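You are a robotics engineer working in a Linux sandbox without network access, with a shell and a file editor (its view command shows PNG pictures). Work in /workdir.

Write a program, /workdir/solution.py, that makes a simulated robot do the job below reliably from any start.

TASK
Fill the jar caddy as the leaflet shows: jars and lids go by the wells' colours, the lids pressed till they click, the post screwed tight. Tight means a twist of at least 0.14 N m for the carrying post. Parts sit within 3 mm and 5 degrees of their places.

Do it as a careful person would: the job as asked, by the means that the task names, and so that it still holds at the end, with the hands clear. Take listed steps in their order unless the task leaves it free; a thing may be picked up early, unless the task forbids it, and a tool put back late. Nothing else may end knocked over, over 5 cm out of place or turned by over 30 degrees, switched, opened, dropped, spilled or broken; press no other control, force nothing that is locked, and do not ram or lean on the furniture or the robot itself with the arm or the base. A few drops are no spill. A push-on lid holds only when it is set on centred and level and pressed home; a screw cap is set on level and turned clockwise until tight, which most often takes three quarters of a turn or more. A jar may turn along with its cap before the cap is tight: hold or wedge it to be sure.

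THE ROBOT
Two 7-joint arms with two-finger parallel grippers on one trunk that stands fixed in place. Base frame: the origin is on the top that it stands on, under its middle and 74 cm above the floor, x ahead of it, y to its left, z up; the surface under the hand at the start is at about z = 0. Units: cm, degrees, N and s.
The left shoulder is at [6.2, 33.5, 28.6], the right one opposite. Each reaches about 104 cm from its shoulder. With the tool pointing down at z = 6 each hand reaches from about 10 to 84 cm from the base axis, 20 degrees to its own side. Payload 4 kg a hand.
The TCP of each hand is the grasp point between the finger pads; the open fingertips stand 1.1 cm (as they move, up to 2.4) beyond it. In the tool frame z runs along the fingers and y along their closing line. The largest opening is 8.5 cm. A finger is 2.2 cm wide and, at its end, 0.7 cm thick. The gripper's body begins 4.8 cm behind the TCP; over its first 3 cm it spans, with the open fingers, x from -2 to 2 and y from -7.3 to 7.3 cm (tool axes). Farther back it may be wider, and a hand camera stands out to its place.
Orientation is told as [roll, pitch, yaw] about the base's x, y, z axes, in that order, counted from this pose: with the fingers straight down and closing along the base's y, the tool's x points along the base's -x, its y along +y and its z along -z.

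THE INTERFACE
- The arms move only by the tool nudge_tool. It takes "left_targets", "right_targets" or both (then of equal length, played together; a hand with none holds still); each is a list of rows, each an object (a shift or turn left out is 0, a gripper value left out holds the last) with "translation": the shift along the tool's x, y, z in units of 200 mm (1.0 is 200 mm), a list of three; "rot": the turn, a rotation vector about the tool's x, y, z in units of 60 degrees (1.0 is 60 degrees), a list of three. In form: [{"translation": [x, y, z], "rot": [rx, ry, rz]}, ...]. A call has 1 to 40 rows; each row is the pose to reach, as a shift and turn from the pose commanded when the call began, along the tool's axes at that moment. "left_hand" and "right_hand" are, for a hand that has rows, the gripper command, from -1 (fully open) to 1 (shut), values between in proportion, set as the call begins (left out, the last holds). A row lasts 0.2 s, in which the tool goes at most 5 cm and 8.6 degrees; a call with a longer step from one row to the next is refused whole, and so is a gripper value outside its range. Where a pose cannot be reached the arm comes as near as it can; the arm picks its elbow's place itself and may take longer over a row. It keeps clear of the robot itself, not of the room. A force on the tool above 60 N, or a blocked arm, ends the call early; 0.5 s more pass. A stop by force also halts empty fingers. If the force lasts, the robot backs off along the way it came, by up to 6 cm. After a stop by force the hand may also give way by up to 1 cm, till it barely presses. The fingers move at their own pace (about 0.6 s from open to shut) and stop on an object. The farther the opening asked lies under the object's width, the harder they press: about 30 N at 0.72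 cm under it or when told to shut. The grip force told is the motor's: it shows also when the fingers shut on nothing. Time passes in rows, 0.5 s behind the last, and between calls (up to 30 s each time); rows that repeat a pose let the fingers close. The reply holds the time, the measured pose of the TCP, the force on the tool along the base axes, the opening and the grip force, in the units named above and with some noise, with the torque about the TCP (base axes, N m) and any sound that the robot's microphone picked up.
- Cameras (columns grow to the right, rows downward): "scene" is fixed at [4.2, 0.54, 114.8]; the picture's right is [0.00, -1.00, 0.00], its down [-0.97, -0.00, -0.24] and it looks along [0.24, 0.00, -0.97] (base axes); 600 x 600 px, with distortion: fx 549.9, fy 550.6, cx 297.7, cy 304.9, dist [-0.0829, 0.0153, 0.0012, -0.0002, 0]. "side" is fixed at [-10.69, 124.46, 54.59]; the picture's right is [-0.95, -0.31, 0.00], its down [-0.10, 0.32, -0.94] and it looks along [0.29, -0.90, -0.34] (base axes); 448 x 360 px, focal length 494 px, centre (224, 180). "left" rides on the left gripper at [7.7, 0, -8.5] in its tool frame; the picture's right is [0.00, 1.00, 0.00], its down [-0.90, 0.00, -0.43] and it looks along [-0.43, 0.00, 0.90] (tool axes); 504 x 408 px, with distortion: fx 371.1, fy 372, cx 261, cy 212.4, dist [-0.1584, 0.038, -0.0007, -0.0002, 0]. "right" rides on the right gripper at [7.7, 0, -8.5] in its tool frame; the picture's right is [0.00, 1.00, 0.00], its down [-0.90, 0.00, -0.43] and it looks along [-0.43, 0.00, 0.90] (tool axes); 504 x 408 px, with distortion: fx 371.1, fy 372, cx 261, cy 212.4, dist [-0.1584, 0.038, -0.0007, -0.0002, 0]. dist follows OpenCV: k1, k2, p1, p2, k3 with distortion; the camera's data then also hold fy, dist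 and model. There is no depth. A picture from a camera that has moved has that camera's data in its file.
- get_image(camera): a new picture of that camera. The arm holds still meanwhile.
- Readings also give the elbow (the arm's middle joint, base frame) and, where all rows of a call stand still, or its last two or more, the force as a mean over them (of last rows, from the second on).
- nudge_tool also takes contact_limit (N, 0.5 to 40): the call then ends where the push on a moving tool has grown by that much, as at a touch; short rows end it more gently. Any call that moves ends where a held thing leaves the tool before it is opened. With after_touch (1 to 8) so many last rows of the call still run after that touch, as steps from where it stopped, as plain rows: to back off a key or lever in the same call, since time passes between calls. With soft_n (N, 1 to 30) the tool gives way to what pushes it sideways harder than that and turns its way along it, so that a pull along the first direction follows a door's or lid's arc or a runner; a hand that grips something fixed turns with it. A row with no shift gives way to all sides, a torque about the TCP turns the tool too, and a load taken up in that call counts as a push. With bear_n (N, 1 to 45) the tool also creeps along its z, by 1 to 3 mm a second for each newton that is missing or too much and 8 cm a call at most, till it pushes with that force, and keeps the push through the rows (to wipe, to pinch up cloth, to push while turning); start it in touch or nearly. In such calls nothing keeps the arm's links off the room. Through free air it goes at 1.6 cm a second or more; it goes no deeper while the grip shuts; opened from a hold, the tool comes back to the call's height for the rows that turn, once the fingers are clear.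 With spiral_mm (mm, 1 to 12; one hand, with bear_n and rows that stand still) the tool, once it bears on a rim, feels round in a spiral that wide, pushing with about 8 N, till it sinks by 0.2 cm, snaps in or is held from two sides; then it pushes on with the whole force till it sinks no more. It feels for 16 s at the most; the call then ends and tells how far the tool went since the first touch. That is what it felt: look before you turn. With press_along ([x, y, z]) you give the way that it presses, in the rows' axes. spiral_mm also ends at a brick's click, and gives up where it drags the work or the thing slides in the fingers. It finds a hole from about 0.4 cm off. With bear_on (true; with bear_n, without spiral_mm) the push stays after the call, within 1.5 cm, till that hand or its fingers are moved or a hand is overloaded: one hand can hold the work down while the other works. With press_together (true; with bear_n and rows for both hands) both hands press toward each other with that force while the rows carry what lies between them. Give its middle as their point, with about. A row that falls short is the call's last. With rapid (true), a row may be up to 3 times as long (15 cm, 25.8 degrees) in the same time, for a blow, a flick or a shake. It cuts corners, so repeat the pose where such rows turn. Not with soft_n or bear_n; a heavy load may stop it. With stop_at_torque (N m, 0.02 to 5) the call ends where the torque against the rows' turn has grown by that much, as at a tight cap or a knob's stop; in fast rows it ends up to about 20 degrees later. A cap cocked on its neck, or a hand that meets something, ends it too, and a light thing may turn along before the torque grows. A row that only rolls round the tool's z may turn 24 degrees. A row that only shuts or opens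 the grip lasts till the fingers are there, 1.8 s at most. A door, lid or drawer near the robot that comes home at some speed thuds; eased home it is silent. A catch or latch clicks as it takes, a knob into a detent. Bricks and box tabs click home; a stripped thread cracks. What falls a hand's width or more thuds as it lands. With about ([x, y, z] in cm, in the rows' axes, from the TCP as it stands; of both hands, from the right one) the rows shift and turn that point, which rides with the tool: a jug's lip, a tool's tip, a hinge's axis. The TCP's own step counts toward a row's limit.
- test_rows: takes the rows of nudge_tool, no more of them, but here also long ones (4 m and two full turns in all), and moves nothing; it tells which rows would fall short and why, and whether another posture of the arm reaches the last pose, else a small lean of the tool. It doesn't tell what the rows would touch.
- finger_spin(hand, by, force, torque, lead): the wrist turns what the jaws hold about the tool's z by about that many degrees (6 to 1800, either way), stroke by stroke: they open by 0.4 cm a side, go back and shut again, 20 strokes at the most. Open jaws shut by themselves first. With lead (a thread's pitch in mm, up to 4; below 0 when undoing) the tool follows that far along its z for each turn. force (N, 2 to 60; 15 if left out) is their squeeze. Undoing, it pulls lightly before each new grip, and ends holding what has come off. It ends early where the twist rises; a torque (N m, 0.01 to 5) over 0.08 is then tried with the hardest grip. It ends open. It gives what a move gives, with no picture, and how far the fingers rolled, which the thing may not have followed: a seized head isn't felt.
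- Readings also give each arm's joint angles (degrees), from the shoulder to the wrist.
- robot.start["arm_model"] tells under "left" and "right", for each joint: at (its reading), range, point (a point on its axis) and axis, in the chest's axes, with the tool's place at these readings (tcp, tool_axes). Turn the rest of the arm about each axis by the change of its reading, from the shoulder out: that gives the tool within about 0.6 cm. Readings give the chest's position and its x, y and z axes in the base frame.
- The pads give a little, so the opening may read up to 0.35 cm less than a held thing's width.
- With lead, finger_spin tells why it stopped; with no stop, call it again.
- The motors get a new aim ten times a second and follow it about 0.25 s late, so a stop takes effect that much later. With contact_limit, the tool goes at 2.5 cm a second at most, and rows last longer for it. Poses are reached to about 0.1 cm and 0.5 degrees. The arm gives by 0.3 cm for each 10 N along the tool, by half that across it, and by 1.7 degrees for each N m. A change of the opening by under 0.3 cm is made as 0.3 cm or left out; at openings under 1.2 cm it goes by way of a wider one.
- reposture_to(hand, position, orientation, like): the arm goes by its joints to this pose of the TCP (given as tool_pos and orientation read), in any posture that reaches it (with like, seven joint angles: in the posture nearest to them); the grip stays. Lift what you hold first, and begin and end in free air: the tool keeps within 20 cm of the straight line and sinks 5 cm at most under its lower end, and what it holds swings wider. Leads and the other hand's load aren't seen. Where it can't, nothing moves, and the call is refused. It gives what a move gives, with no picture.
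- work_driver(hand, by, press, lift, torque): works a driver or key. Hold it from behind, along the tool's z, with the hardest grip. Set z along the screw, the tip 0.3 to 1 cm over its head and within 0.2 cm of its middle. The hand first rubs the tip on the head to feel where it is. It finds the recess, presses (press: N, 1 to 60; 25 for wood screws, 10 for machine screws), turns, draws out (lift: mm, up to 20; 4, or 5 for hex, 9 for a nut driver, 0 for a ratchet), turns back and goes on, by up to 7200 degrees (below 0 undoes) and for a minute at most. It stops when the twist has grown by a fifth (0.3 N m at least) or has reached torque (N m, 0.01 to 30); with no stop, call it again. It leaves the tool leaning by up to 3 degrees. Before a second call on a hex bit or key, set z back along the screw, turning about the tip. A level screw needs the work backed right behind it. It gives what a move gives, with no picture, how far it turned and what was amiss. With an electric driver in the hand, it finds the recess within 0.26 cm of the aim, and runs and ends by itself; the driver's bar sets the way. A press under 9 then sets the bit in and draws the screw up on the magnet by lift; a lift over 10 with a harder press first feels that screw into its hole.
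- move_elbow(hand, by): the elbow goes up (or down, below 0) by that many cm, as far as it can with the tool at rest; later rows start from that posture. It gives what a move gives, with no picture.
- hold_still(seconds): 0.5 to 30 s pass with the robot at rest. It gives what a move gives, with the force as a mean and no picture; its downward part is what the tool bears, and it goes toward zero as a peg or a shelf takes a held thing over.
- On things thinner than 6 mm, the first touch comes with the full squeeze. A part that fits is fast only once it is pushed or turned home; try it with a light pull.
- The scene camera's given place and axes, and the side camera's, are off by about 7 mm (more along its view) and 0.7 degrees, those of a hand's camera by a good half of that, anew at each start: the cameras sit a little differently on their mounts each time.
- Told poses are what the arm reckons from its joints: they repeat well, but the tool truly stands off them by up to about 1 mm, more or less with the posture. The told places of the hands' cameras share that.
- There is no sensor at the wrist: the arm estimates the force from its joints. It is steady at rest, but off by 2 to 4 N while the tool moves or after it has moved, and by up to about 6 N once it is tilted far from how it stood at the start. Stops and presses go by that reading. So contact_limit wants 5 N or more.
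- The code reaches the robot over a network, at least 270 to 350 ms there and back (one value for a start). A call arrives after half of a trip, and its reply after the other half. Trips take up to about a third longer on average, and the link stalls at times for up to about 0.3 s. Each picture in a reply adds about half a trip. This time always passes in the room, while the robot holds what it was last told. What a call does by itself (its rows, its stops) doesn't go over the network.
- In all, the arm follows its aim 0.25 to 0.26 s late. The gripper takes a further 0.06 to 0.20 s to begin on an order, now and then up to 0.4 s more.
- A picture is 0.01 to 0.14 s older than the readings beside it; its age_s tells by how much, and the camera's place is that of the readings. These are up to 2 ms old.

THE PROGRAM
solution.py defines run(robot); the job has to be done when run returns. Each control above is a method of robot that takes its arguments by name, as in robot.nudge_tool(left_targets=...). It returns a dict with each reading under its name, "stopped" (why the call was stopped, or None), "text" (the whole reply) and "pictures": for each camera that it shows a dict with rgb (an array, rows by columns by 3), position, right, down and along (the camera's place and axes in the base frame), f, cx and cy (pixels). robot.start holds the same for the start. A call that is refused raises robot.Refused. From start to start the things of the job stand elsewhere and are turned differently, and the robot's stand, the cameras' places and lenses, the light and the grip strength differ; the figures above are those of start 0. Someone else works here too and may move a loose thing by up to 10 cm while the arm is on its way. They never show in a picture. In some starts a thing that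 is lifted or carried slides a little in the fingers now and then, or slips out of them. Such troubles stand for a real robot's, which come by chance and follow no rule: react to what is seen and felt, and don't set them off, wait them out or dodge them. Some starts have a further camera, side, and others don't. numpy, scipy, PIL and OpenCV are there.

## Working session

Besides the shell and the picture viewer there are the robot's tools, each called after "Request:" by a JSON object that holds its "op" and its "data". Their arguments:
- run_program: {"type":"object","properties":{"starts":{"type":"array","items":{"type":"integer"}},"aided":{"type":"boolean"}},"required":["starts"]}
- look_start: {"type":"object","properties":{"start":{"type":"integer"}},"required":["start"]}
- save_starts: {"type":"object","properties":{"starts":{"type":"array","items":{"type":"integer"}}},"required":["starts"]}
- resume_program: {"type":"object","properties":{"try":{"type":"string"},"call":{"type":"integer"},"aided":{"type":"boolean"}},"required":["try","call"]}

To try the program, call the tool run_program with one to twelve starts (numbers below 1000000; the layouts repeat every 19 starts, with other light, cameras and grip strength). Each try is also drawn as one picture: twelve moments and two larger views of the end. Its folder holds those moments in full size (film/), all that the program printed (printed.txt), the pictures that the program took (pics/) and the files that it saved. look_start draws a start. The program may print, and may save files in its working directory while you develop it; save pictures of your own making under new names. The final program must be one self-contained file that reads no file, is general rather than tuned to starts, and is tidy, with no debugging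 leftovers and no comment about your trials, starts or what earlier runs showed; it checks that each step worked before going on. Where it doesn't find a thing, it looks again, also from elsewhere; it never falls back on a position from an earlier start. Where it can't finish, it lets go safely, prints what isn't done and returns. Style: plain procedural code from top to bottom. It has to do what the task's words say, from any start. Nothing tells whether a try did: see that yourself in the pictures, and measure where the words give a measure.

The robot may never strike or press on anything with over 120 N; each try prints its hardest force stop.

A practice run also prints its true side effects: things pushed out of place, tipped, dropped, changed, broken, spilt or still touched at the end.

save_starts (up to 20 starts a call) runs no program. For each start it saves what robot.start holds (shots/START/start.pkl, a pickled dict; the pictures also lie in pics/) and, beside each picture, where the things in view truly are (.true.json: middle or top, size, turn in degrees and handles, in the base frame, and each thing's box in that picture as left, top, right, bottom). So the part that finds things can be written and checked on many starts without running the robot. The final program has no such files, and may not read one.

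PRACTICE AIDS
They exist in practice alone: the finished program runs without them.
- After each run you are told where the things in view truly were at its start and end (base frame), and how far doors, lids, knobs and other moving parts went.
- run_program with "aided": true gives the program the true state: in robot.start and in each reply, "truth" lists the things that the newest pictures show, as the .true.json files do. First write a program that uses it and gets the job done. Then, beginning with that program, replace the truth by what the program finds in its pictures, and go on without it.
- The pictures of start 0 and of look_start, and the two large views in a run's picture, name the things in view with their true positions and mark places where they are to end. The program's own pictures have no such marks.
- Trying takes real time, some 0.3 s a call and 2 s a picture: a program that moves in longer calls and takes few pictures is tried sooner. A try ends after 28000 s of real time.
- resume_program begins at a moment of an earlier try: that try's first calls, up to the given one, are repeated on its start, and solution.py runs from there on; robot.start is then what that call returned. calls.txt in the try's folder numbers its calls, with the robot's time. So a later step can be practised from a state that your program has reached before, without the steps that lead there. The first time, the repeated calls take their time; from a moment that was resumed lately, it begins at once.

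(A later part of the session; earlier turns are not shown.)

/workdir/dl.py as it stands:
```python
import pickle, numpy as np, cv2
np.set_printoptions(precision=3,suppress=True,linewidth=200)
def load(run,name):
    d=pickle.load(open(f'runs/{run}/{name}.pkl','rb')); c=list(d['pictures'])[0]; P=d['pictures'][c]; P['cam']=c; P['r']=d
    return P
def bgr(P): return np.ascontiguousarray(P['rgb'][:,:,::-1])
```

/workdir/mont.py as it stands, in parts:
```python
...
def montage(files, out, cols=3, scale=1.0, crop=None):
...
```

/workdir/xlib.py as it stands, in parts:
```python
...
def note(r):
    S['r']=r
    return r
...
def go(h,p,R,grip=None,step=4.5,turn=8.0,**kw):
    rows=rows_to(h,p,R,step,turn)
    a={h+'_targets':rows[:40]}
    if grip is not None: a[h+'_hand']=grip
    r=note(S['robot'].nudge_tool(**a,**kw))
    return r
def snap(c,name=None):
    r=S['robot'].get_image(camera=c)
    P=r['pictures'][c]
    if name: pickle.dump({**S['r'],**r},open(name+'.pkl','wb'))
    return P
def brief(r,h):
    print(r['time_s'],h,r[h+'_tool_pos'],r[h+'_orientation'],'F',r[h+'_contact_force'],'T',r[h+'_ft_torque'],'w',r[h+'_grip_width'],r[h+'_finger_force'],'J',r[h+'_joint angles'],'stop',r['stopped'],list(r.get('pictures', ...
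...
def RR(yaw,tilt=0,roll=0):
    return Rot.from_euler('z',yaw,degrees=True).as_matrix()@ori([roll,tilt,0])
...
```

View /workdir/v/m.png

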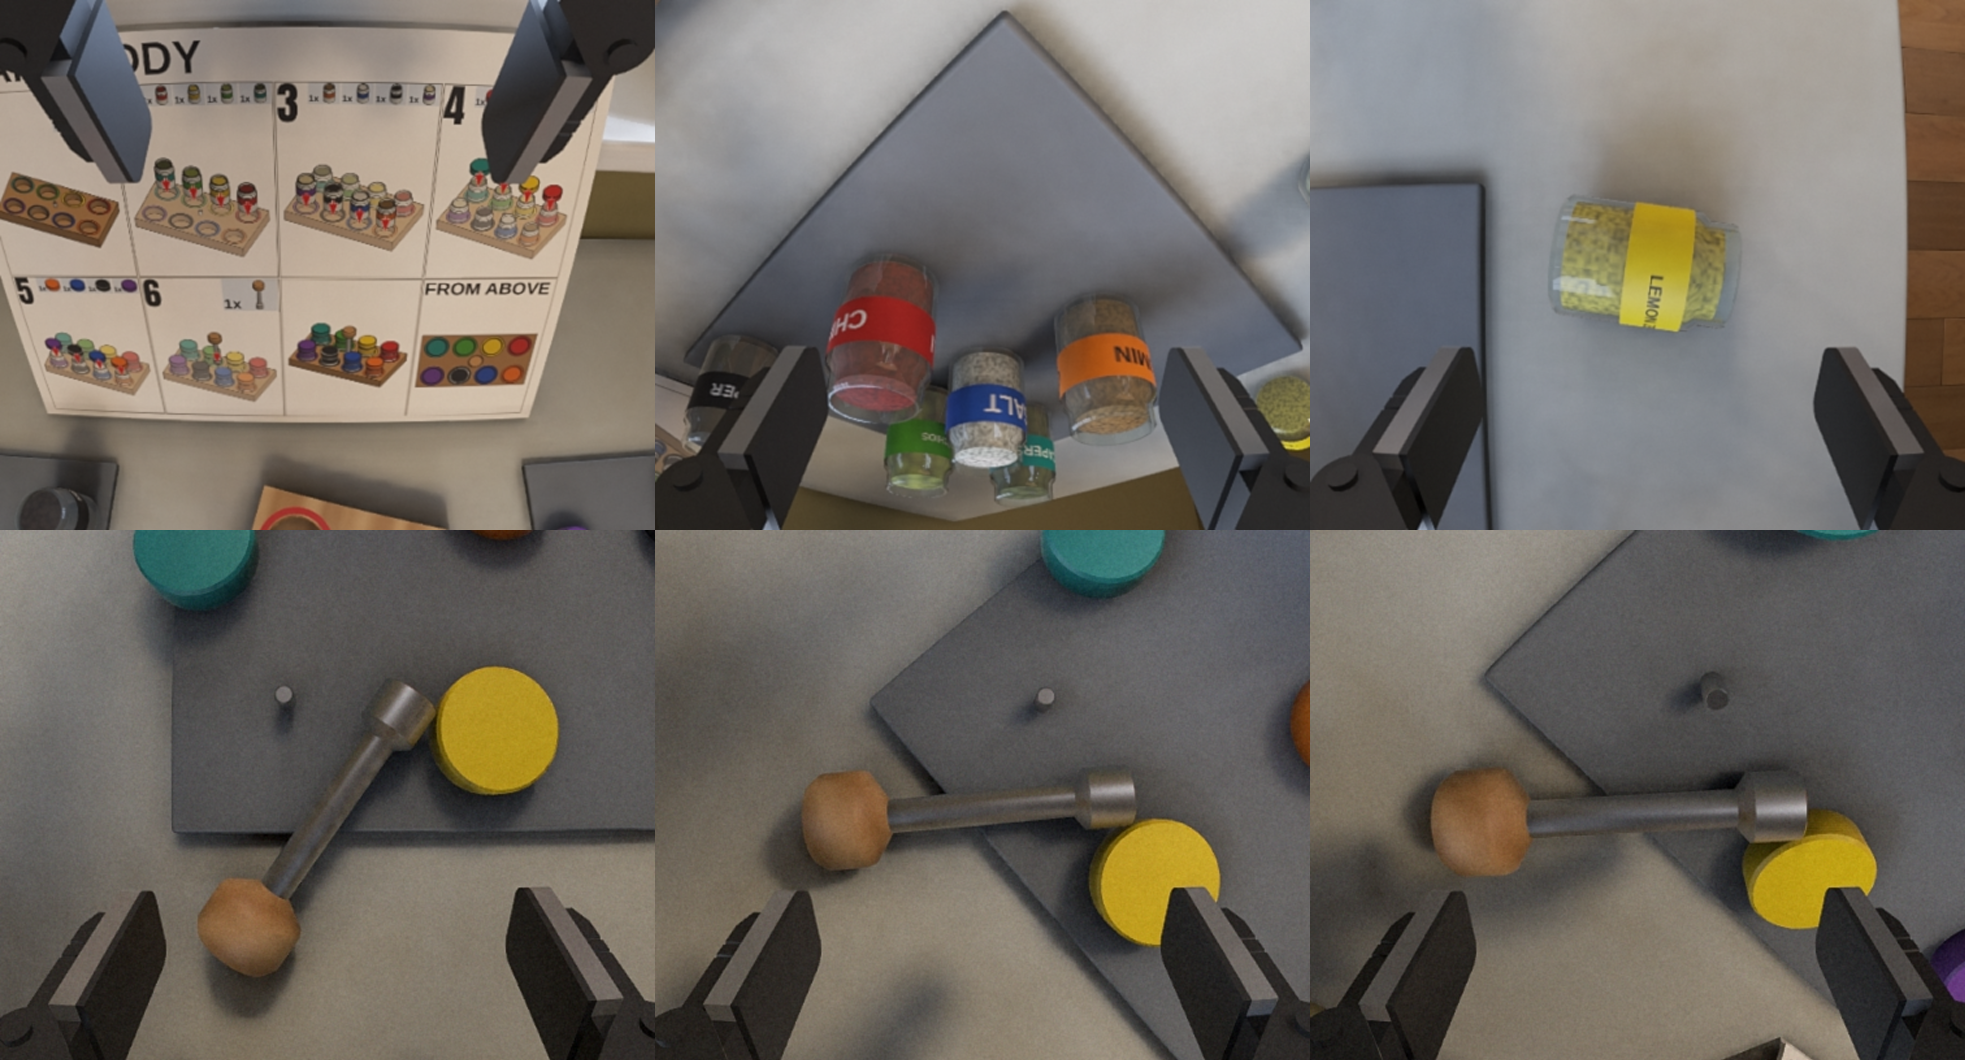

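View /workdir/v/m2.png

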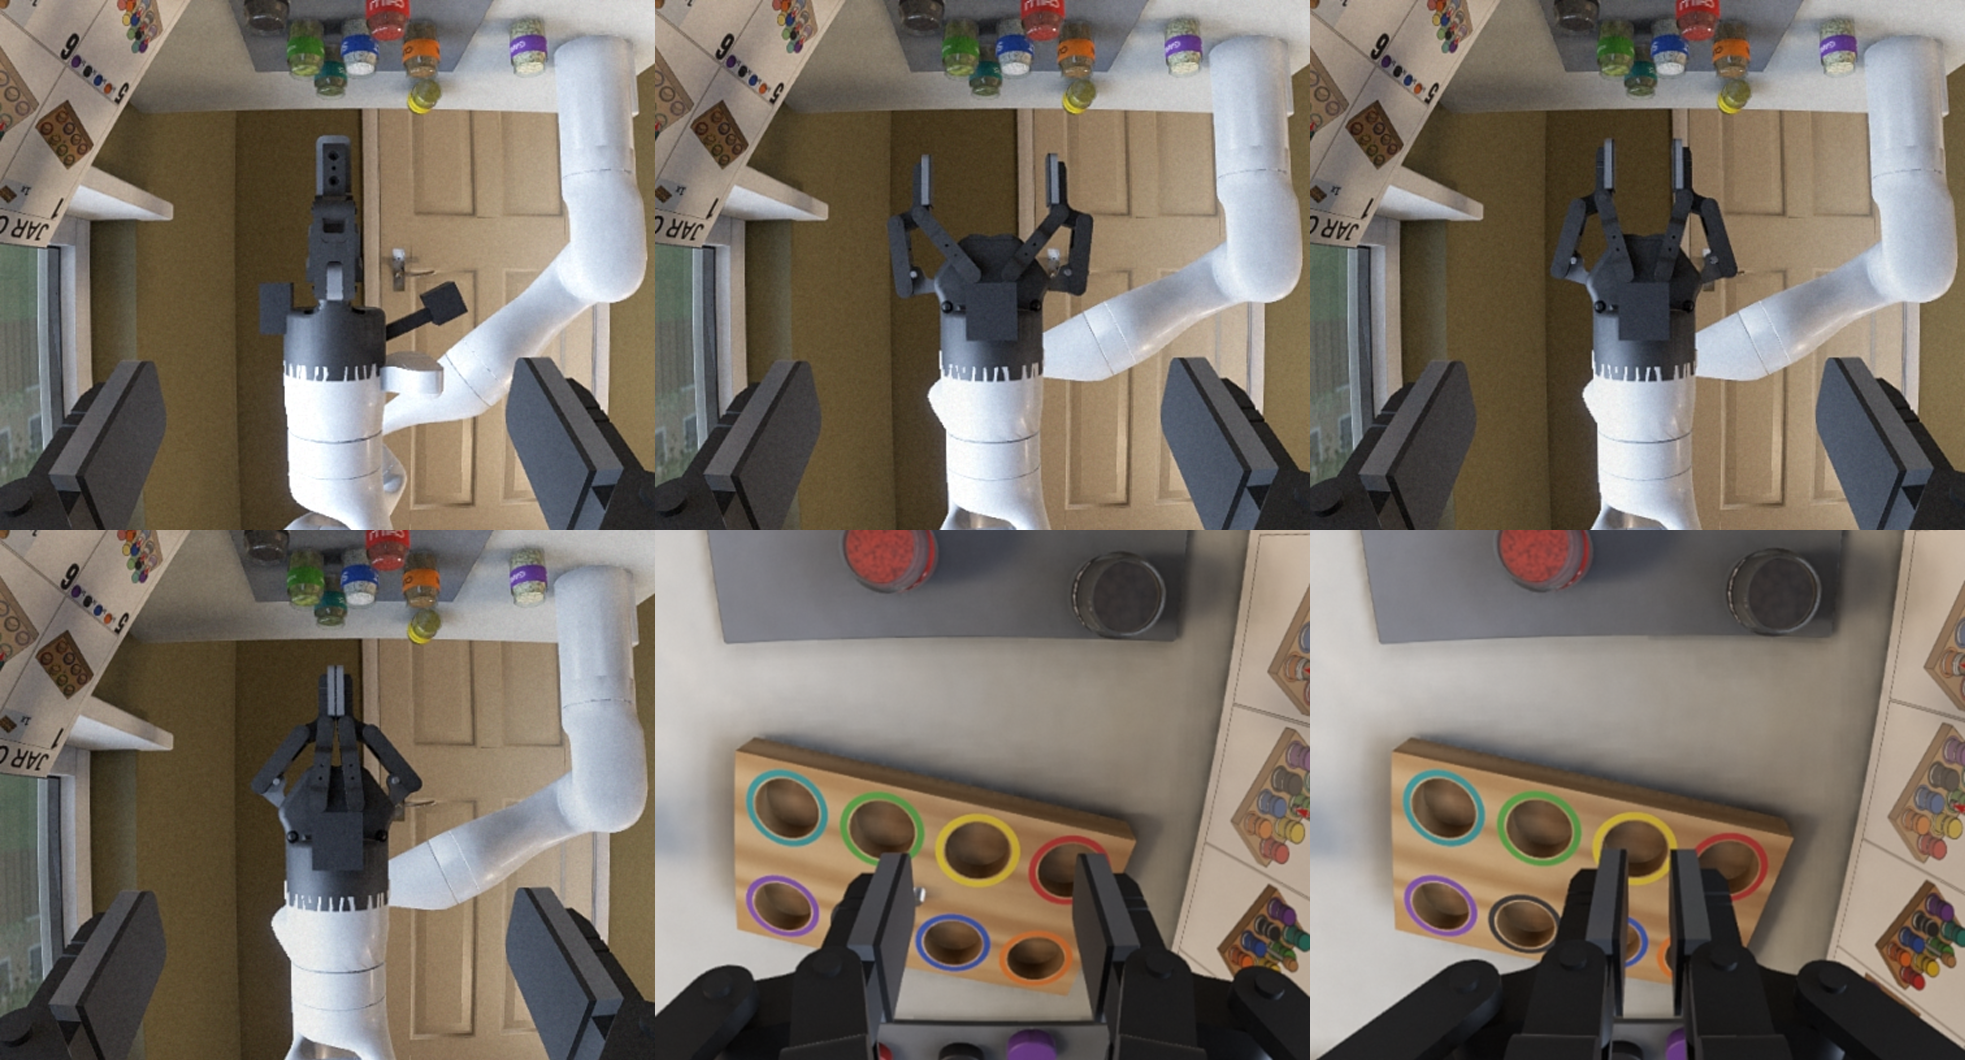

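```bash
cd /workdir; cat >> dl.py <<'E'
from scipy.spatial.transform import Rotation as Rot
from scipy.optimize import least_squares
from scipy.ndimage import map_coordinates
def camRp(P,fix=None):
    R=np.array([P['right'],P['down'],P['along']]).T; p=np.array(P['position'],float)
    u,s,vt=np.linalg.svd(R); R=u@vt
    if fix is not None:
        p=p+R@fix[:3]; R=R@Rot.from_rotvec(fix[3:6],degrees=True).as_matrix()
    return R,p
def proj(P,X,fix=None):
    R,p=camRp(P,fix); c=(np.asarray(X,float)-p)@R
    x=c[...,0]/c[...,2]; y=c[...,1]/c[...,2]
    k1,k2,p1,p2,k3=P.get('dist',np.zeros(5)); r2=x*x+y*y; g=1+k1*r2+k2*r2*r2+k3*r2**3
    xd=x*g+2*p1*x*y+p2*(r2+2*x*x); yd=y*g+p1*(r2+2*y*y)+2*p2*x*y
    return np.stack([P['f']*xd+P['cx'],P.get('fy',P['f'])*yd+P['cy']],-1)
def ortho(P,o,ex,ey,w,h,s,fix=None):
    a,b=np.meshgrid(np.arange(-w/2*s,w/2*s)/s,np.arange(-h/2*s,h/2*s)/s)
    X=np.array(o)+a[...,None]*np.array(ex)+b[...,None]*np.array(ey)
    uv=proj(P,X,fix).astype(np.float32)
    return cv2.remap(bgr(P),uv[...,0],uv[...,1],cv2.INTER_CUBIC)
def grid(im,w,h,s,step=1):
    for x in np.arange(-int(w/2),int(w/2)+1,step):
        c=int((x+w/2)*s); cv2.line(im,(c,0),(c,8),(255,255,0),1); cv2.putText(im,str(x),(c-5,20),0,0.35,(255,255,0),1)
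        for y in np.arange(-int(h/2),int(h/2)+1,step): cv2.circle(im,(c,int((y+h/2)*s)),1,(255,255,0),-1)
    for y in np.arange(-int(h/2),int(h/2)+1,step):
        c=int((y+h/2)*s); cv2.putText(im,str(y),(2,c+4),0,0.35,(255,255,0),1)
    return im
E
cat > cal0.py <<'E'
from dl import *
R='004_start0'
V=[load(R,f'cl{i}') for i in range(7)]+[load(R,f'cr{i}') for i in range(7)]
th=np.linspace(0,2*np.pi,48,endpoint=False)
def model(q):
    x,y,yaw,z,px,py,ro,ri=q[:8]
    c,s=np.cos(np.radians(yaw)),np.sin(np.radians(yaw))
    out=[]
    for i in range(4):
        for j in (-1,1):
            a,b=(i-1.5)*px,j*py/2
            out.append(np.stack([x+c*a-s*b+ro*np.cos(th),y+s*a+c*b+ro*np.sin(th),z+0*th],-1))
    return np.array(out)
def fix(q,P): return q[8:14] if P['cam']=='left' else q[14:20]
q=np.zeros(20); q[:8]=[34.9,-2.3,-14,3.0,6.4,8.4,2.85,2.4]
for rng in [8,6,4,3,2,2]:
    obs=[]
    for P in V:
        X=model(q); uv=proj(P,X,fix(q,P)); t=np.roll(uv,-1,1)-np.roll(uv,1,1); n=np.stack([t[...,1],-t[...,0]],-1); n/=np.linalg.norm(n,axis=-1,keepdims=True)
        n*=np.sign(((uv-uv.mean(1,keepdims=True))*n).sum(-1))[...,None]
        ds=np.arange(-rng-1,rng+1.01,0.25)
        S=uv[:,:,None]+n[:,:,None]*ds[:,None]
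        lab=cv2.GaussianBlur(cv2.cvtColor(P['rgb'].astype(np.float32)/255,cv2.COLOR_RGB2Lab),(0,0),0.7)
        C=np.stack([map_coordinates(lab[...,k],[S[...,1],S[...,0]],order=1) for k in range(3)],-1)
        wood=np.median(C[:,:,-1].reshape(-1,3),0)
        d=np.linalg.norm(C-C[:,:,-1:],axis=-1)
        g=d[...,:-4]-d[...,4:]; k=g.argmax(-1); gm=g.max(-1)
        w=np.maximum(g-0.5*gm[...,None],0)*(abs(np.arange(g.shape[-1])-k[...,None])<8); off=(w*ds[2:-2]).sum(-1)/(w.sum(-1)+1e-9)
        ok=(gm>4)&(uv[...,0]>10)&(uv[...,0]<494)&(uv[...,1]>10)&(uv[...,1]<398)&~((uv[...,1]>255)&(abs(uv[...,0]-261)>110))
        obs.append((ok,(uv+n*off[...,None])[ok],n[ok]))
    def res(q):
        X=model(q); return np.concatenate([((proj(P,X[ok],fix(q,P))-m)*n).sum(-1) for P,(ok,m,n) in zip(V,obs)]+[q[7:8]-2.4])
    s=least_squares(res,q,loss='cauchy',f_scale=max(0.5,rng/4)); q=s.x; print(q,np.median(abs(s.fun)))
np.save('cal0.npy',q)
for P,(ok,m,n) in zip(V,obs):
    def r1(d):
        qq=q.copy(); qq[[0,1,3]]+=d; return ((proj(P,model(qq)[ok],fix(q,P))-m)*n).sum(-1)
    s=least_squares(r1,np.zeros(3),loss='cauchy',f_scale=0.5); print(P['cam'],s.x,np.median(abs(s.fun)),ok.sum())
E
python3 cal0.py
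```

```text
[ 34.867  -2.305 -13.422   3.095   6.394   8.204   2.764   2.4    -0.044   0.196   0.198  -0.508   0.224  -0.31   -0.076   0.142   0.544   0.299   0.803   0.249] 0.4548149243118509
[ 34.857  -2.309 -13.264   3.113   6.399   8.195   2.787   2.4    -0.034   0.269   0.167  -0.387   0.206  -0.382  -0.074   0.131   0.522   0.272   0.824   0.119] 0.259543149997532
[ 34.86   -2.308 -13.229   3.118   6.401   8.201   2.79    2.4    -0.034   0.28    0.153  -0.368   0.21   -0.422  -0.071   0.139   0.51    0.286   0.816   0.081] 0.24780298722792635
[ 34.864  -2.309 -13.198   3.118   6.401   8.202   2.79    2.4    -0.039   0.29    0.151  -0.352   0.225  -0.453  -0.069   0.143   0.509   0.291   0.81    0.048] 0.23695574983636492
[ 34.87   -2.31  -13.139   3.116   6.4     8.202   2.791   2.4    -0.051   0.307   0.155  -0.326   0.259  -0.511  -0.066   0.15    0.514   0.3     0.8    -0.013] 0.21609405897579348
[ 34.87   -2.31  -13.138   3.117   6.4     8.202   2.791   2.4    -0.051   0.307   0.155  -0.327   0.259  -0.511  -0.066   0.149   0.514   0.3     0.8    -0.014] 0.21645118311791894
left [ 0.004  0.044 -0.013] 0.09341848945239581 375
left [-0.022  0.    -0.023] 0.10446865471756625 374
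left [-0.018  0.009  0.001] 0.09829833025142916 352
left [-0.055 -0.045  0.007] 0.08579461056098325 363
left [-0.013  0.003  0.016] 0.07697701243573153 333
left [-0.044  0.051  0.024] 0.10548012199166598 344
left [-0.007 -0.001 -0.021] 0.11917814488626817 263
right [0.03  0.023 0.018] 0.11094129833686203 373
right [ 0.013 -0.016 -0.018] 0.08342866636255061 354
right [ 0.014 -0.016 -0.013] 0.0820324928712715 367
right [ 0.002 -0.016 -0.017] 0.12744239121553985 340
right [-0.001  0.005 -0.004] 0.09014173761483937 328
right [ 0.018 -0.004 -0.004] 0.08230924015683039 335
right [ 0.016 -0.006  0.023] 0.1350969658391057 260
```

```bash
cd /workdir; python3 - <<'E'
from dl import *; from mont import *
R='004_start0'; q=np.load('cal0.npy'); L=q[8:14]; Rt=q[14:20]
ims=[]
def d(a): return np.array([np.cos(np.radians(a)),np.sin(np.radians(a)),0])
a=-8+90
ims.append(grid(ortho(load(R,'jar1'),[26.2,46.5,2.1],d(a),d(a-90),8,6,80,L),8,6,80))
# chilli side, plane through axis facing camera
P=load(R,'jar0'); c=np.array([34.7,19.0,3.8]); v=c-P['position']; an=np.degrees(np.arctan2(v[1],v[0]))
ims.append(grid(ortho(P,c,d(an-90),[0,0,-1],8,8,60,L),8,8,60))
ims.append(grid(ortho(load(R,'cl6'),[34.87,-2.31,3.1],d(-13.3),d(-103.3),14,14,35,L),14,14,35))
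montage(ims,'v/m.png',3,1)
ims=[]
for n in ['post1','post2']:
    ims.append(grid(ortho(load(R,n),[50.0,-39.6,1.8],d(134.5),d(44.5),14,5,70,Rt),14,5,70))
montage(ims,'v/m2.png',2,1)
ims=[]
for n,y in [('gr0',10),('gr1',10),('gr2',10),('gr4',10)]:
    P=load(R,n); p=np.array(P['r']['left_tool_pos'])
    ims.append(grid(ortho(P,p+[0,0,8],[1,0,0],[0,0,-1],20,24,24,Rt),20,24,24,2))
montage(ims,'v/m3.png',4,1)
im=[cv2.imread(f'v/{n}.png') for n in ['m','m2','m3']]
W=max(i.shape[1] for i in im)
cv2.imwrite('v/m.png',np.vstack([np.pad(i,((0,0),(0,W-i.shape[1]),(0,0))) for i in im]))
E
```

```text
(no output)
```

View /workdir/v/m.png

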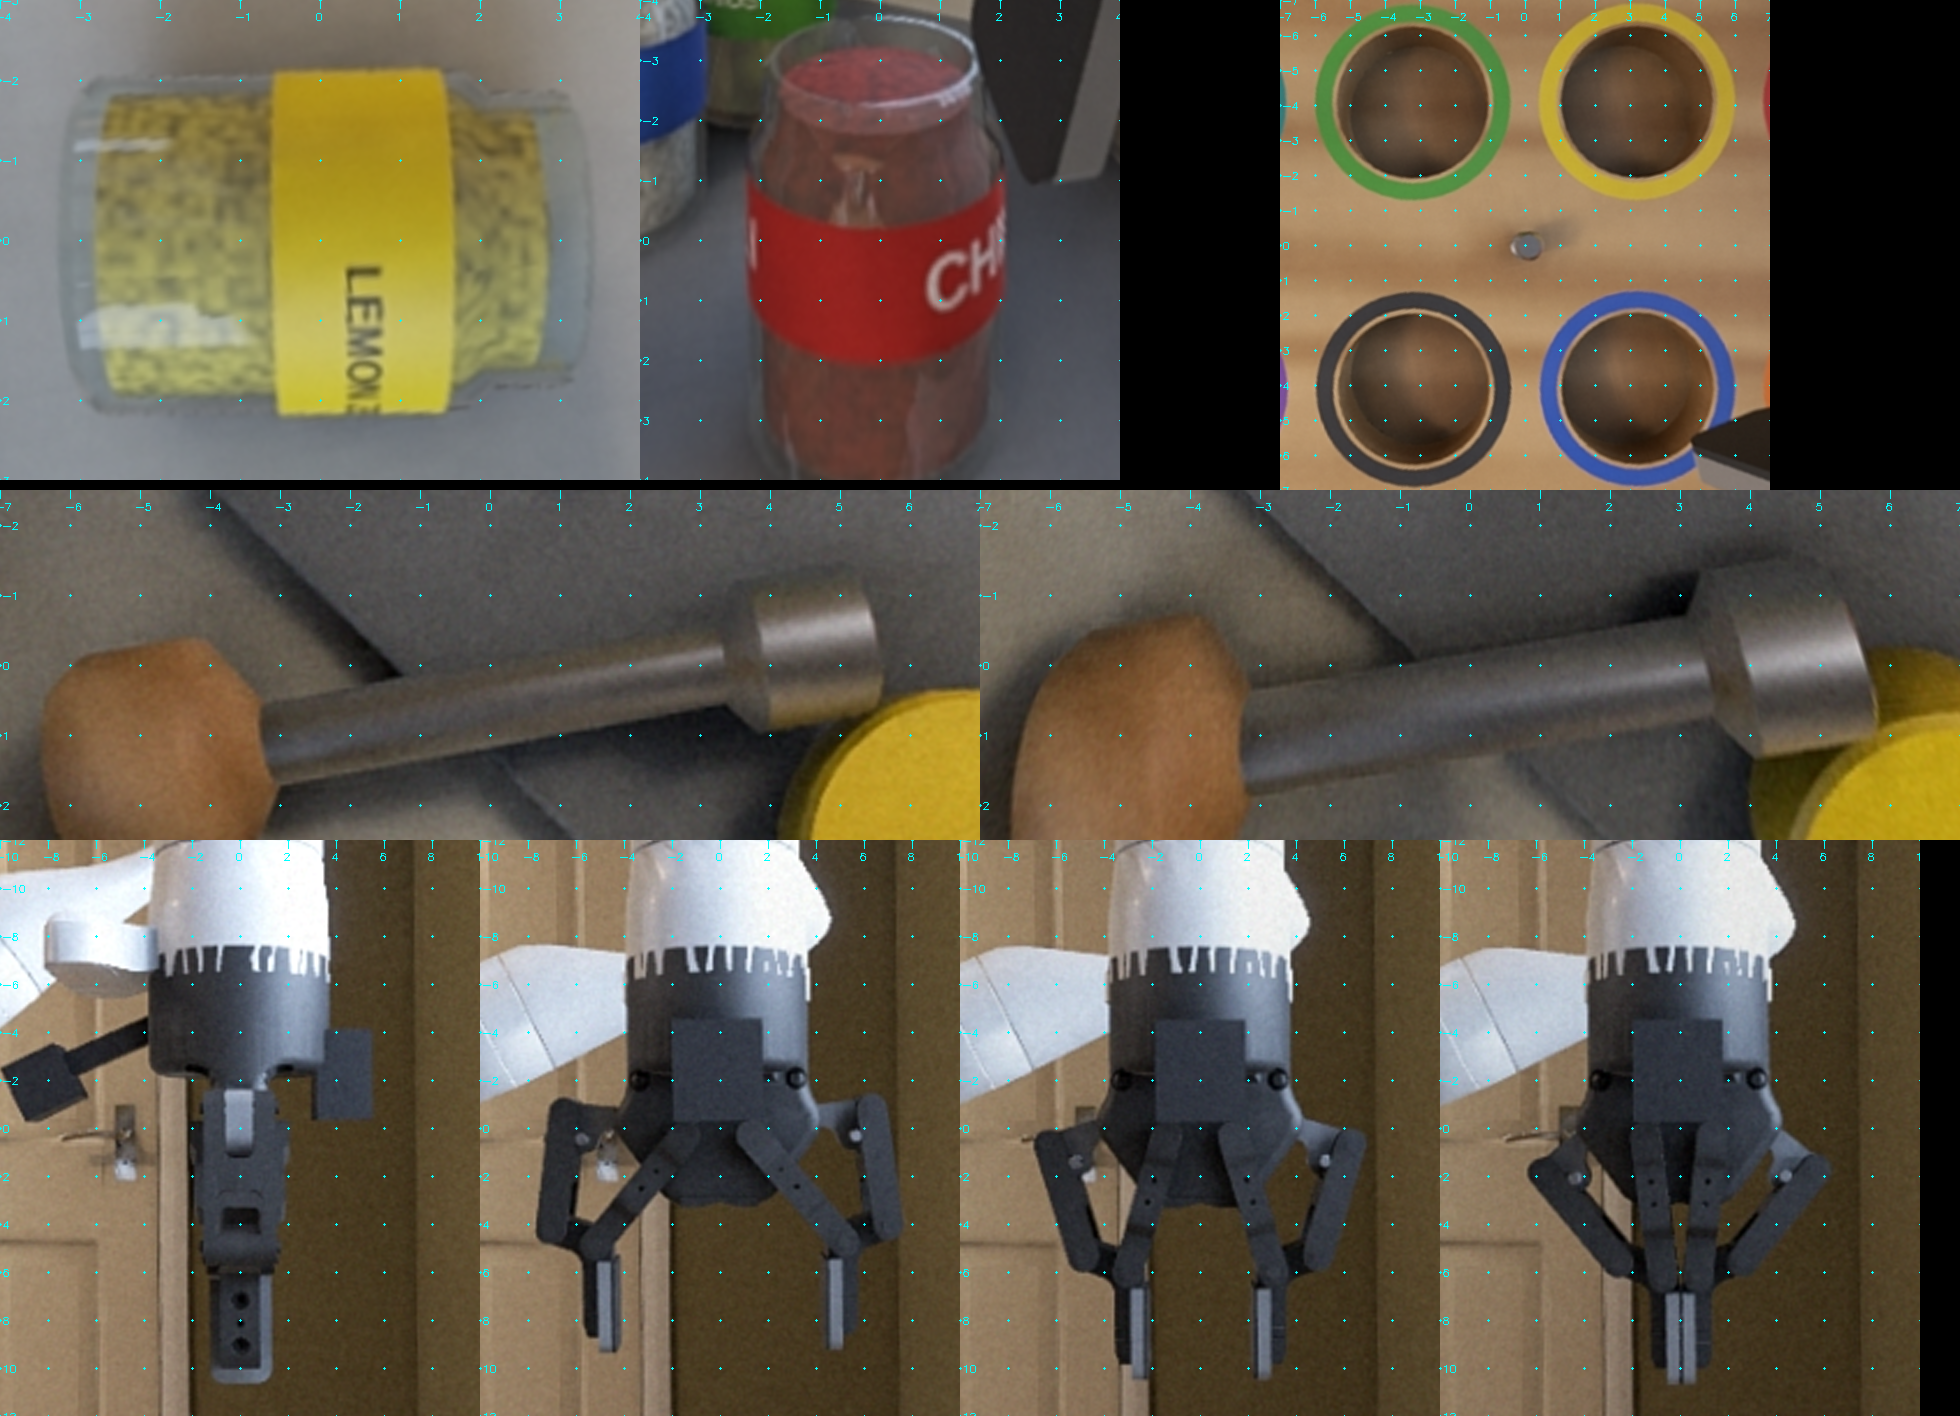

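```bash
cd /workdir; cat >> xlib.py <<'E'
def G(w): return float(np.clip(1-2*w/8.5,-1,1))
def hold(h,grip,n=4):
    return note(S['robot'].nudge_tool(**{h+'_targets':[{}]*n,h+'_hand':grip}))
def go2(h,p,R,**kw):
    go(h,p,R,**kw); return go(h,p,R)
def truth(name,c='scene'):
    for t in S['robot'].get_image(camera=c)['truth']:
        if t['name']==name: print(t); return np.array(t['centre'])
def extra(r):
    for l in r['text'].split('\n'):
        if not l.startswith(('left_','right_','chest','time_s','truth')): print('   >>',l[:400])
E
cat xlib.py > solution.py; cat >> solution.py <<'E'
def run(robot):
    S['robot']=robot; note(robot.start)
    go('right',[35,-45,30],RR(0))
    h='left'; Y=-13.3
    go(h,[34.7,19,14],RR(Y)); c=truth('chilli jar',h)
    go2(h,[c[0],c[1],12],RR(Y),grip=G(6))
    r=go2(h,[c[0],c[1],5.6],RR(Y)); brief(r,h); snap(h,'j0')
    r=hold(h,1); brief(r,h); extra(r); snap(h,'j1')
    go(h,[c[0],c[1],13],RR(Y))
    w=np.array([45.16,-0.53])
    r=go2(h,[*w,13],RR(Y)); brief(r,h); snap(h,'j2')
    r=go2(h,[*w,8.5],RR(Y)); brief(r,h); snap(h,'j3')
    r=go(h,[*w,4.9],RR(Y),contact_limit=8); brief(r,h); extra(r)
    r=note(robot.nudge_tool(left_targets=[{}]*3,bear_n=10,spiral_mm=4)); brief(r,h); extra(r); print(r.keys())
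    r=hold(h,G(5.6)); brief(r,h)
    go(h,[*w,14],RR(Y)); truth('chilli jar',h)
    go(h,[35,35,30],RR(0))
    h='right'
    go(h,[28,-23.7,12],RR(Y)); c=truth('red lid',h)
    go2(h,[c[0],c[1],8],RR(Y),grip=G(6.4))
    r=go2(h,[c[0],c[1],3.15],RR(Y)); brief(r,h); snap(h,'l0')
    r=hold(h,1); brief(r,h); snap(h,'l1')
    go(h,[c[0],c[1],13],RR(Y))
    r=go2(h,[*w,13],RR(Y)); brief(r,h); snap(h,'l2')
    r=go2(h,[*w,9.6],RR(Y)); brief(r,h); snap(h,'l3')
    r=go(h,[*w,7.0],RR(Y),contact_limit=6); brief(r,h); extra(r)
    for f in (8,16,25,35,45):
        r=note(robot.nudge_tool(right_targets=[{}]*5,bear_n=f)); brief(r,h); extra(r); print([k for k in r if not k.startswith(('left','right','chest'))])
    r=hold(h,G(6)); brief(r,h)
    go(h,[*w,14],RR(Y)); truth('red lid',h); truth('chilli jar',h)
    rows=[{'translation':[0,0,0],'rot':[0,0,-1.5]},{'translation':[-2.5,0,0],'rot':[0,0,-1.5]}]
    r=robot.test_rows(right_targets=rows); print(r)
    r=robot.test_rows(right_targets=[{'translation':[0,0,-0.1]}]); print(r)
E
cat > kin.py <<'E'
from dl import *
d=pickle.load(open('shots/0/start.pkl','rb'))
for h in ('left','right'):
    m=d['arm_model'][h]; P=np.array(m['point']); A=np.array(m['axis']); A/=np.linalg.norm(A,axis=1)[:,None]; at=np.array(m['at'])
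    R=np.eye(3); t=np.zeros(3); 
    for i in range(7):
        print(h,i,R@P[i]+t,R@A[i])
        Q=Rot.from_rotvec(A[i]*-at[i],degrees=True).as_matrix(); t=t+R@(P[i]-Q@P[i]); R=R@Q
    print(R@m['tcp']+t); print(R@np.array(m['tool_axes']).T)
E
python3 kin.py
```

```text
left 0 [  6.    33.   -12.83] [ 0.  0. -1.]
left 1 [ 5.995 33.537  0.   ] [-0.  1.  0.]
left 2 [ 5.998 34.179 21.043] [-0.  0.  1.]
left 3 [ 5.995 33.536 42.084] [-0.  1. -0.]
left 4 [ 5.993 32.9   62.935] [ 0. -0.  1.]
left 5 [ 5.993 32.879 73.523] [-0.  1.  0.]
left 6 [ 5.994 32.87  90.273] [0. 0. 1.]
[  5.987  32.877 104.473]
[[-1.  0.  0.]
 [-0. -1.  0.]
 [ 0.  0.  1.]]
right 0 [  6.   -33.   -12.83] [0. 0. 1.]
right 1 [  6.004 -33.537   0.   ] [-0.  1.  0.]
right 2 [  5.999 -34.177  21.037] [ 0. -0. -1.]
right 3 [  6.002 -33.538  42.073] [-0.  1. -0.]
right 4 [  5.994 -32.897  62.916] [ 0.  0. -1.]
right 5 [  5.99  -32.88   73.502] [-0.  1. -0.]
right 6 [  5.987 -32.863  90.252] [ 0. -0. -1.]
[  5.985 -32.865 104.452]
[[-1.  0. -0.]
 [-0. -1.  0.]
 [-0.  0.  1.]]
```

Request:
{"op": "run_program", "data": {"starts": [0], "aided": true}}

```text
start 0: the program ran to its end; ended at 83 s after 51 calls; force stops 0; side effects: none; picture: runs/005_start0/film.png
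truly, at the start (base frame, cm): jar caddy middle [34.9, -2.3, 2.3], turned -14.0 degrees; caper jar middle [40.4, 33.8, 3.8], turned 103.0 degrees; pistachio jar middle [43.2, 27.6, 3.8], turned -102.0 degrees; lemon zest jar middle [26.2, 46.5, 2.1], turned -8.0 degrees; chilli jar middle [34.7, 19.0, 3.8], turned -171.0 degrees; garlic jar middle [17.0, 27.5, 3.0], turned 83.0 degrees; pepper jar middle [46.2, 16.8, 3.8], turned -90.0 degrees; salt jar middle [37.0, 27.2, 3.8], turned -90.0 degrees; cumin jar middle [28.0, 18.7, 3.8], turned -90.0 degrees; teal lid middle [40.1, -44.1, 1.6], turned -22.0 degrees; green lid middle [28.0, -35.3, 1.6], turned -71.0 degrees; yellow lid middle [47.3, -33.0, 1.6], turned -115.0 degrees; red lid middle [28.0, -23.7, 1.6], turned 90.0 degrees; purple lid middle [43.6, -21.7, 1.6], turned 108.0 degrees; black lid middle [37.0, -23.7, 1.6], turned 90.0 degrees; blue lid middle [15.9, -30.3, 0.8], turned -5.0 degrees
truly, at the end (base frame, cm): jar caddy middle [34.7, -2.3, 2.3], turned -14.0 degrees; caper jar middle [40.4, 33.8, 3.8], turned 103.0 degrees; pistachio jar middle [43.2, 27.6, 3.8], turned -102.0 degrees; lemon zest jar middle [26.2, 46.5, 2.1], turned -8.0 degrees; chilli jar middle [45.0, -0.5, 4.3], turned -167.0 degrees; garlic jar middle [17.0, 27.5, 3.0], turned 83.0 degrees; pepper jar middle [46.2, 16.8, 3.8], turned -90.0 degrees; salt jar middle [37.0, 27.2, 3.8], turned -90.0 degrees; cumin jar middle [28.0, 18.7, 3.8], turned -90.0 degrees; teal lid middle [40.1, -44.1, 1.6], turned -22.0 degrees; green lid middle [28.0, -35.3, 1.6], turned -71.0 degrees; yellow lid middle [47.3, -33.0, 1.6], turned -115.0 degrees; red lid middle [45.0, -0.5, 7.1], turned 89.0 degrees; purple lid middle [43.6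, -21.7, 1.6], turned 108.0 degrees; black lid middle [37.0, -23.7, 1.6], turned 90.0 degrees; blue lid middle [15.9, -30.3, 0.8], turned -5.0 degrees
6], 'yaw': 108.0, 'tilt': 0, 'foot_top_z': [0.8, 2.4]}, {'name': 'black lid', 'centre': [37.0, -23.7, 1.6], 'size': [4.6, 4.6, 1.6], 'yaw': 90.0, 'tilt': 0, 'foot_top_z': [0.8, 2.4]}, {'name': 'blue lid', 'centre': [15.9, -30.3, 0.8], 'size': [4.6, 4.6, 1.6], 'yaw': -5.0, 'tilt': 0, 'foot_top_z': [0.0, 1.6]}], 'pictures': {}}
{'stopped': None, 'text': 'every row is in reach', 'every row is in reach': '', 'truth': [{'name': 'jar caddy', 'centre': [34.7, -2.3, 2.3], 'size': [26.4, 14.8, 4.5], 'yaw': -14.0, 'tilt': 0, 'foot_top_z': [0.0, 4.5]}, {'name': 'caper jar', 'centre': [40.4, 33.8, 3.8], 'size': [4.2, 4.2, 6.0], 'yaw': 103.0, 'tilt': 0, 'foot_top_z': [0.8, 6.8]}, {'name': 'pistachio jar', 'centre': [43.2, 27.6, 3.8], 'size': [4.2, 4.2, 6.0], 'yaw': -102.0, 'tilt': 0, 'foot_top_z': [0.8, 6.8]}, {'name': 'lemon zest jar', 'centre': [26.2, 46.5, 2.1], 'size': [4.2, 4.2, 6.0], 'yaw': -8.0, 'tilt': 90, 'foot_top_z': [-0.9, 5.0]}, {'name': 'chilli jar', 'centre': [45.0, -0.5, 4.3], 'size': [4.2, 4.2, 6.0], 'yaw': -167.0, 'tilt': 0, 'foot_top_z': [1.3, 7.3]}, {'name': 'garlic jar', 'centre': [17.0, 27.5, 3.0], 'size': [4.2, 4.2, 6.0], 'yaw': 83.0, 'tilt': 0, 'foot_top_z': [0.0, 6.0]}, {'name': 'pepper jar', 'centre': [46.2, 16.8, 3.8], 'size': [4.2, 4.2, 6.0], 'yaw': -90.0, 'tilt': 0, 'foot_top_z': [0.8, 6.8]}, {'name': 'salt jar', 'centre': [37.0, 27.2, 3.8], 'size': [4.2, 4.2, 6.0], 'yaw': -90.0, 'tilt': 0, 'foot_top_z': [0.8, 6.8]}, {'name': 'cumin jar', 'centre': [28.0, 18.7, 3.8], 'size': [4.2, 4.2, 6.0], 'yaw': -90.0, 'tilt': 0, 'foot_top_z': [0.8, 6.8]}, {'name': 'teal lid', 'centre': [40.1, -44.1, 1.6], 'size': [4.6,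 4.6, 1.6], 'yaw': -22.0, 'tilt': 0, 'foot_top_z': [0.8, 2.4]}, {'name': 'green lid', 'centre': [28.0, -35.3, 1.6], 'size': [4.6, 4.6, 1.6], 'yaw': -71.0, 'tilt': 0, 'foot_top_z': [0.8, 2.4]}, {'name': 'yellow lid', 'centre': [47.3, -33.0, 1.6], 'size': [4.6, 4.6, 1.6], 'yaw': -115.0, 'tilt': 0, 'foot_top_z': [0.8, 2.4]}, {'name': 'red lid', 'centre': [45.0, -0.5, 7.1], 'size': [4.6, 4.6, 1.6], 'yaw': 89.0, 'tilt': 0, 'foot_top_z': [6.3, 7.9]}, {'name': 'purple lid', 'centre': [43.6, -21.7, 1.6], 'size': [4.6, 4.6, 1.6], 'yaw': 108.0, 'tilt': 0, 'foot_top_z': [0.8, 2.4]}, {'name': 'black lid', 'centre': [37.0, -23.7, 1.6], 'size': [4.6, 4.6, 1.6], 'yaw': 90.0, 'tilt': 0, 'foot_top_z': [0.8, 2.4]}, {'name': 'blue lid', 'centre': [15.9, -30.3, 0.8], 'size': [4.6, 4.6, 1.6], 'yaw': -5.0, 'tilt': 0, 'foot_top_z': [0.0, 1.6]}], 'pictures': {}}
```

```bash
cd /workdir; cut -c1-330 runs/005_start0/printed.txt | sed 's/J \[[^]]*\]//'; python3 - <<'E'
from dl import *; from mont import *
R='005_start0'
montage([bgr(load(R,n)) for n in ['j0','j1','j2','l0','l1','l2']],'v/m.png',3,1.2)
E
```

```text
{'name': 'chilli jar', 'centre': [34.7, 19.0, 3.8], 'size': [4.2, 4.2, 6.0], 'yaw': -171.0, 'tilt': 0, 'foot_top_z': [0.8, 6.8]}
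8.8 left [34.78, 19.05, 5.61] [0.1, 0.0, -13.1] F [-0.5, 2.6, 2.3] T [-0.41, -0.14, 0.28] w 6.05 0.0  stop None []
11.3 left [34.76, 19.05, 5.61] [0.1, -0.1, -13.1] F [-0.4, 2.3, 2.8] T [-0.36, -0.12, 0.31] w 4.19 29.3  stop None []
   >> left joints allow a turn about the tool's z of: [80.0, -360.0]
17.4 left [45.13, -0.6, 13.02] [0.0, -0.1, -13.1] F [-0.8, 1.4, 1.1] T [-0.05, -0.21, 0.12] w 4.19 30.2  stop None []
20.0 left [45.2, -0.53, 8.59] [-0.1, 0.2, -13.4] F [0.2, 1.6, -0.3] T [-0.37, -0.25, -0.01] w 4.19 29.9  stop None []
22.8 left [45.16, -0.57, 6.09] [0.1, -0.2, -13.4] F [0.5, 1.9, 0.4] T [-0.05, -0.08, 0.24] w 4.19 29.8  stop stopped in row 1 (left hand): the force on the tool changed by as much as was asked; the commanded pose now lies on the row's line, as far along as the tool got []
   >> left joints allow a turn about the tool's z of: [70.0, -360.0]
   >> stopped in row 1 (left hand): the force on the tool changed by as much as was asked; the commanded pose now lies on the row's line, as far along as the tool got
40.2 left [45.13, -0.65, 6.1] [0.1, -0.2, -9.3] F [-0.6, 1.2, 5.2] T [-0.14, 0.02, 0.04] w 4.19 30.0  stop None []
   >> left joints allow a turn about the tool's z of: [70.0, -360.0]
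   >> the left tool went since the first touch: [-0.04, -0.07, 0.0]
dict_keys(['stopped', 'text', 'time_s', 'left_tool_pos', 'left_orientation', 'left_contact_force', 'left_mean force', 'left_ft_torque', 'left_grip_width', 'left_finger_force', 'left_joint angles', 'left_elbow', 'right_tool_pos', 'right_orientation', 'right_contact_force', 'right_mean force', 'right_ft_torque', 'right_grip_width'
42.0 left [45.12, -0.67, 6.03] [0.1, -0.2, -9.2] F [1.3, 0.3, 1.6] T [0.16, 0.12, -0.02] w 5.6 0.1  stop None []
{'name': 'chilli jar', 'centre': [45.1, -0.6, 4.3], 'size': [4.2, 4.2, 6.0], 'yaw': -167.0, 'tilt': 0, 'foot_top_z': [1.3, 7.3]}
{'name': 'red lid', 'centre': [28.0, -23.7, 1.6], 'size': [4.6, 4.6, 1.6], 'yaw': 90.0, 'tilt': 0, 'foot_top_z': [0.8, 2.4]}
56.5 right [28.0, -23.72, 3.19] [-0.1, -0.1, -13.2] F [0.7, 0.5, 0.5] T [0.02, 0.25, -0.15] w 6.44 0.1  stop None []
59.0 right [27.98, -23.71, 3.18] [-0.1, 0.0, -13.2] F [0.6, 0.5, 0.8] T [0.0, 0.25, -0.15] w 4.48 30.2  stop None []
64.2 right [45.2, -0.62, 13.11] [0.4, 0.1, -13.7] F [0.9, 0.8, 0.5] T [-0.01, 0.11, -0.13] w 4.48 29.4  stop None []
66.7 right [45.13, -0.52, 9.61] [-0.1, 0.0, -13.2] F [-0.8, 0.9, 0.7] T [-0.03, 0.03, -0.14] w 4.48 30.1  stop None []
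68.6 right [45.14, -0.52, 8.8] [-0.1, 0.0, -13.2] F [0.6, 0.1, 2.3] T [0.08, 0.15, 0.06] w 4.48 30.0  stop stopped in row 1 (right hand): the force on the tool changed by as much as was asked; the commanded pose now lies on the row's line, as far along as the tool got []
   >> right joints allow a turn about the tool's z of: [350.0, -100.0]
   >> stopped in row 1 (right hand): the force on the tool changed by as much as was asked; the commanded pose now lies on the row's line, as far along as the tool got
70.4 right [45.15, -0.5, 8.79] [-0.1, -0.1, -13.2] F [-0.5, -1.1, 7.7] T [0.03, 0.18, 0.06] w 4.48 29.9  stop None []
   >> right joints allow a turn about the tool's z of: [350.0, -100.0]
['stopped', 'text', 'time_s', 'truth', 'pictures']
72.2 right [45.15, -0.49, 8.78] [0.0, -0.2, -13.1] F [-1.9, -1.5, 14.8] T [-0.02, 0.25, 0.06] w 4.48 30.4  stop None []
   >> right joints allow a turn about the tool's z of: [350.0, -100.0]
['stopped', 'text', 'time_s', 'truth', 'pictures']
74.0 right [45.11, -0.51, 8.67] [-0.2, -0.2, -13.1] F [-4.1, -4.1, 24.5] T [-0.19, 0.31, 0.01] w 4.48 30.1  stop None []
   >> right joints allow a turn about the tool's z of: [350.0, -100.0]
   >> heard: snap
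['stopped', 'text', 'time_s', 'heard', 'truth', 'pictures']
75.8 right [45.18, -0.48, 8.39] [-0.2, -0.5, -13.2] F [-6.5, -7.8, 34.2] T [-0.29, 0.22, -0.07] w 4.48 30.3  stop None []
   >> right joints allow a turn about the tool's z of: [350.0, -100.0]
['stopped', 'text', 'time_s', 'truth', 'pictures']
77.5 right [45.3, -0.52, 6.93] [0.1, -0.7, -13.3] F [-5.9, -8.1, 33.3] T [-0.16, -0.03, -0.17] w 4.45 29.1  stop None []
   >> right joints allow a turn about the tool's z of: [350.0, -100.0]
['stopped', 'text', 'time_s', 'truth', 'pictures']
80.2 right [45.27, -0.52, 6.92] [0.1, -0.7, -13.3] F [-0.6, 0.1, 1.5] T [0.06, -0.05, -0.13] w 6.05 0.1  stop None []
{'name': 'red lid', 'centre': [45.0, -0.5, 7.1], 'size': [4.6, 4.6, 1.6], 'yaw': 89.0, 'tilt': 0, 'foot_top_z': [6.3, 7.9]}
{'name': 'chilli jar', 'centre': [45.0, -0.5, 4.3], 'size': [4.2, 4.2, 6.0], 'yaw': -167.0, 'tilt': 0, 'foot_top_z': [1.3, 7.3]}
{'stopped': None, 'text': 'right hand would fall short: row 2 (row 2: joint 7 at its end (1 is at the shoulder); short by 42.9 cm and 0.0 degrees; no clear posture reaches the last pose from here)', 'right hand would fall short': 'row 2 (row 2: joint 7 at its end (1 is at the shoulder); short by 42.9 cm and 0.0 degrees; no clear
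{'stopped': None, 'text': 'every row is in reach', 'every row is in reach': '', 'truth': [{'name': 'jar caddy', 'centre': [34.7, -2.3, 2.3], 'size': [26.4, 14.8, 4.5], 'yaw': -14.0, 'tilt': 0, 'foot_top_z': [0.0, 4.5]}, {'name': 'caper jar', 'centre': [40.4, 33.8, 3.8], 'size': [4.2, 4.2, 6.0], 'yaw': 103.0, 'tilt': 0, 'foot_top
```

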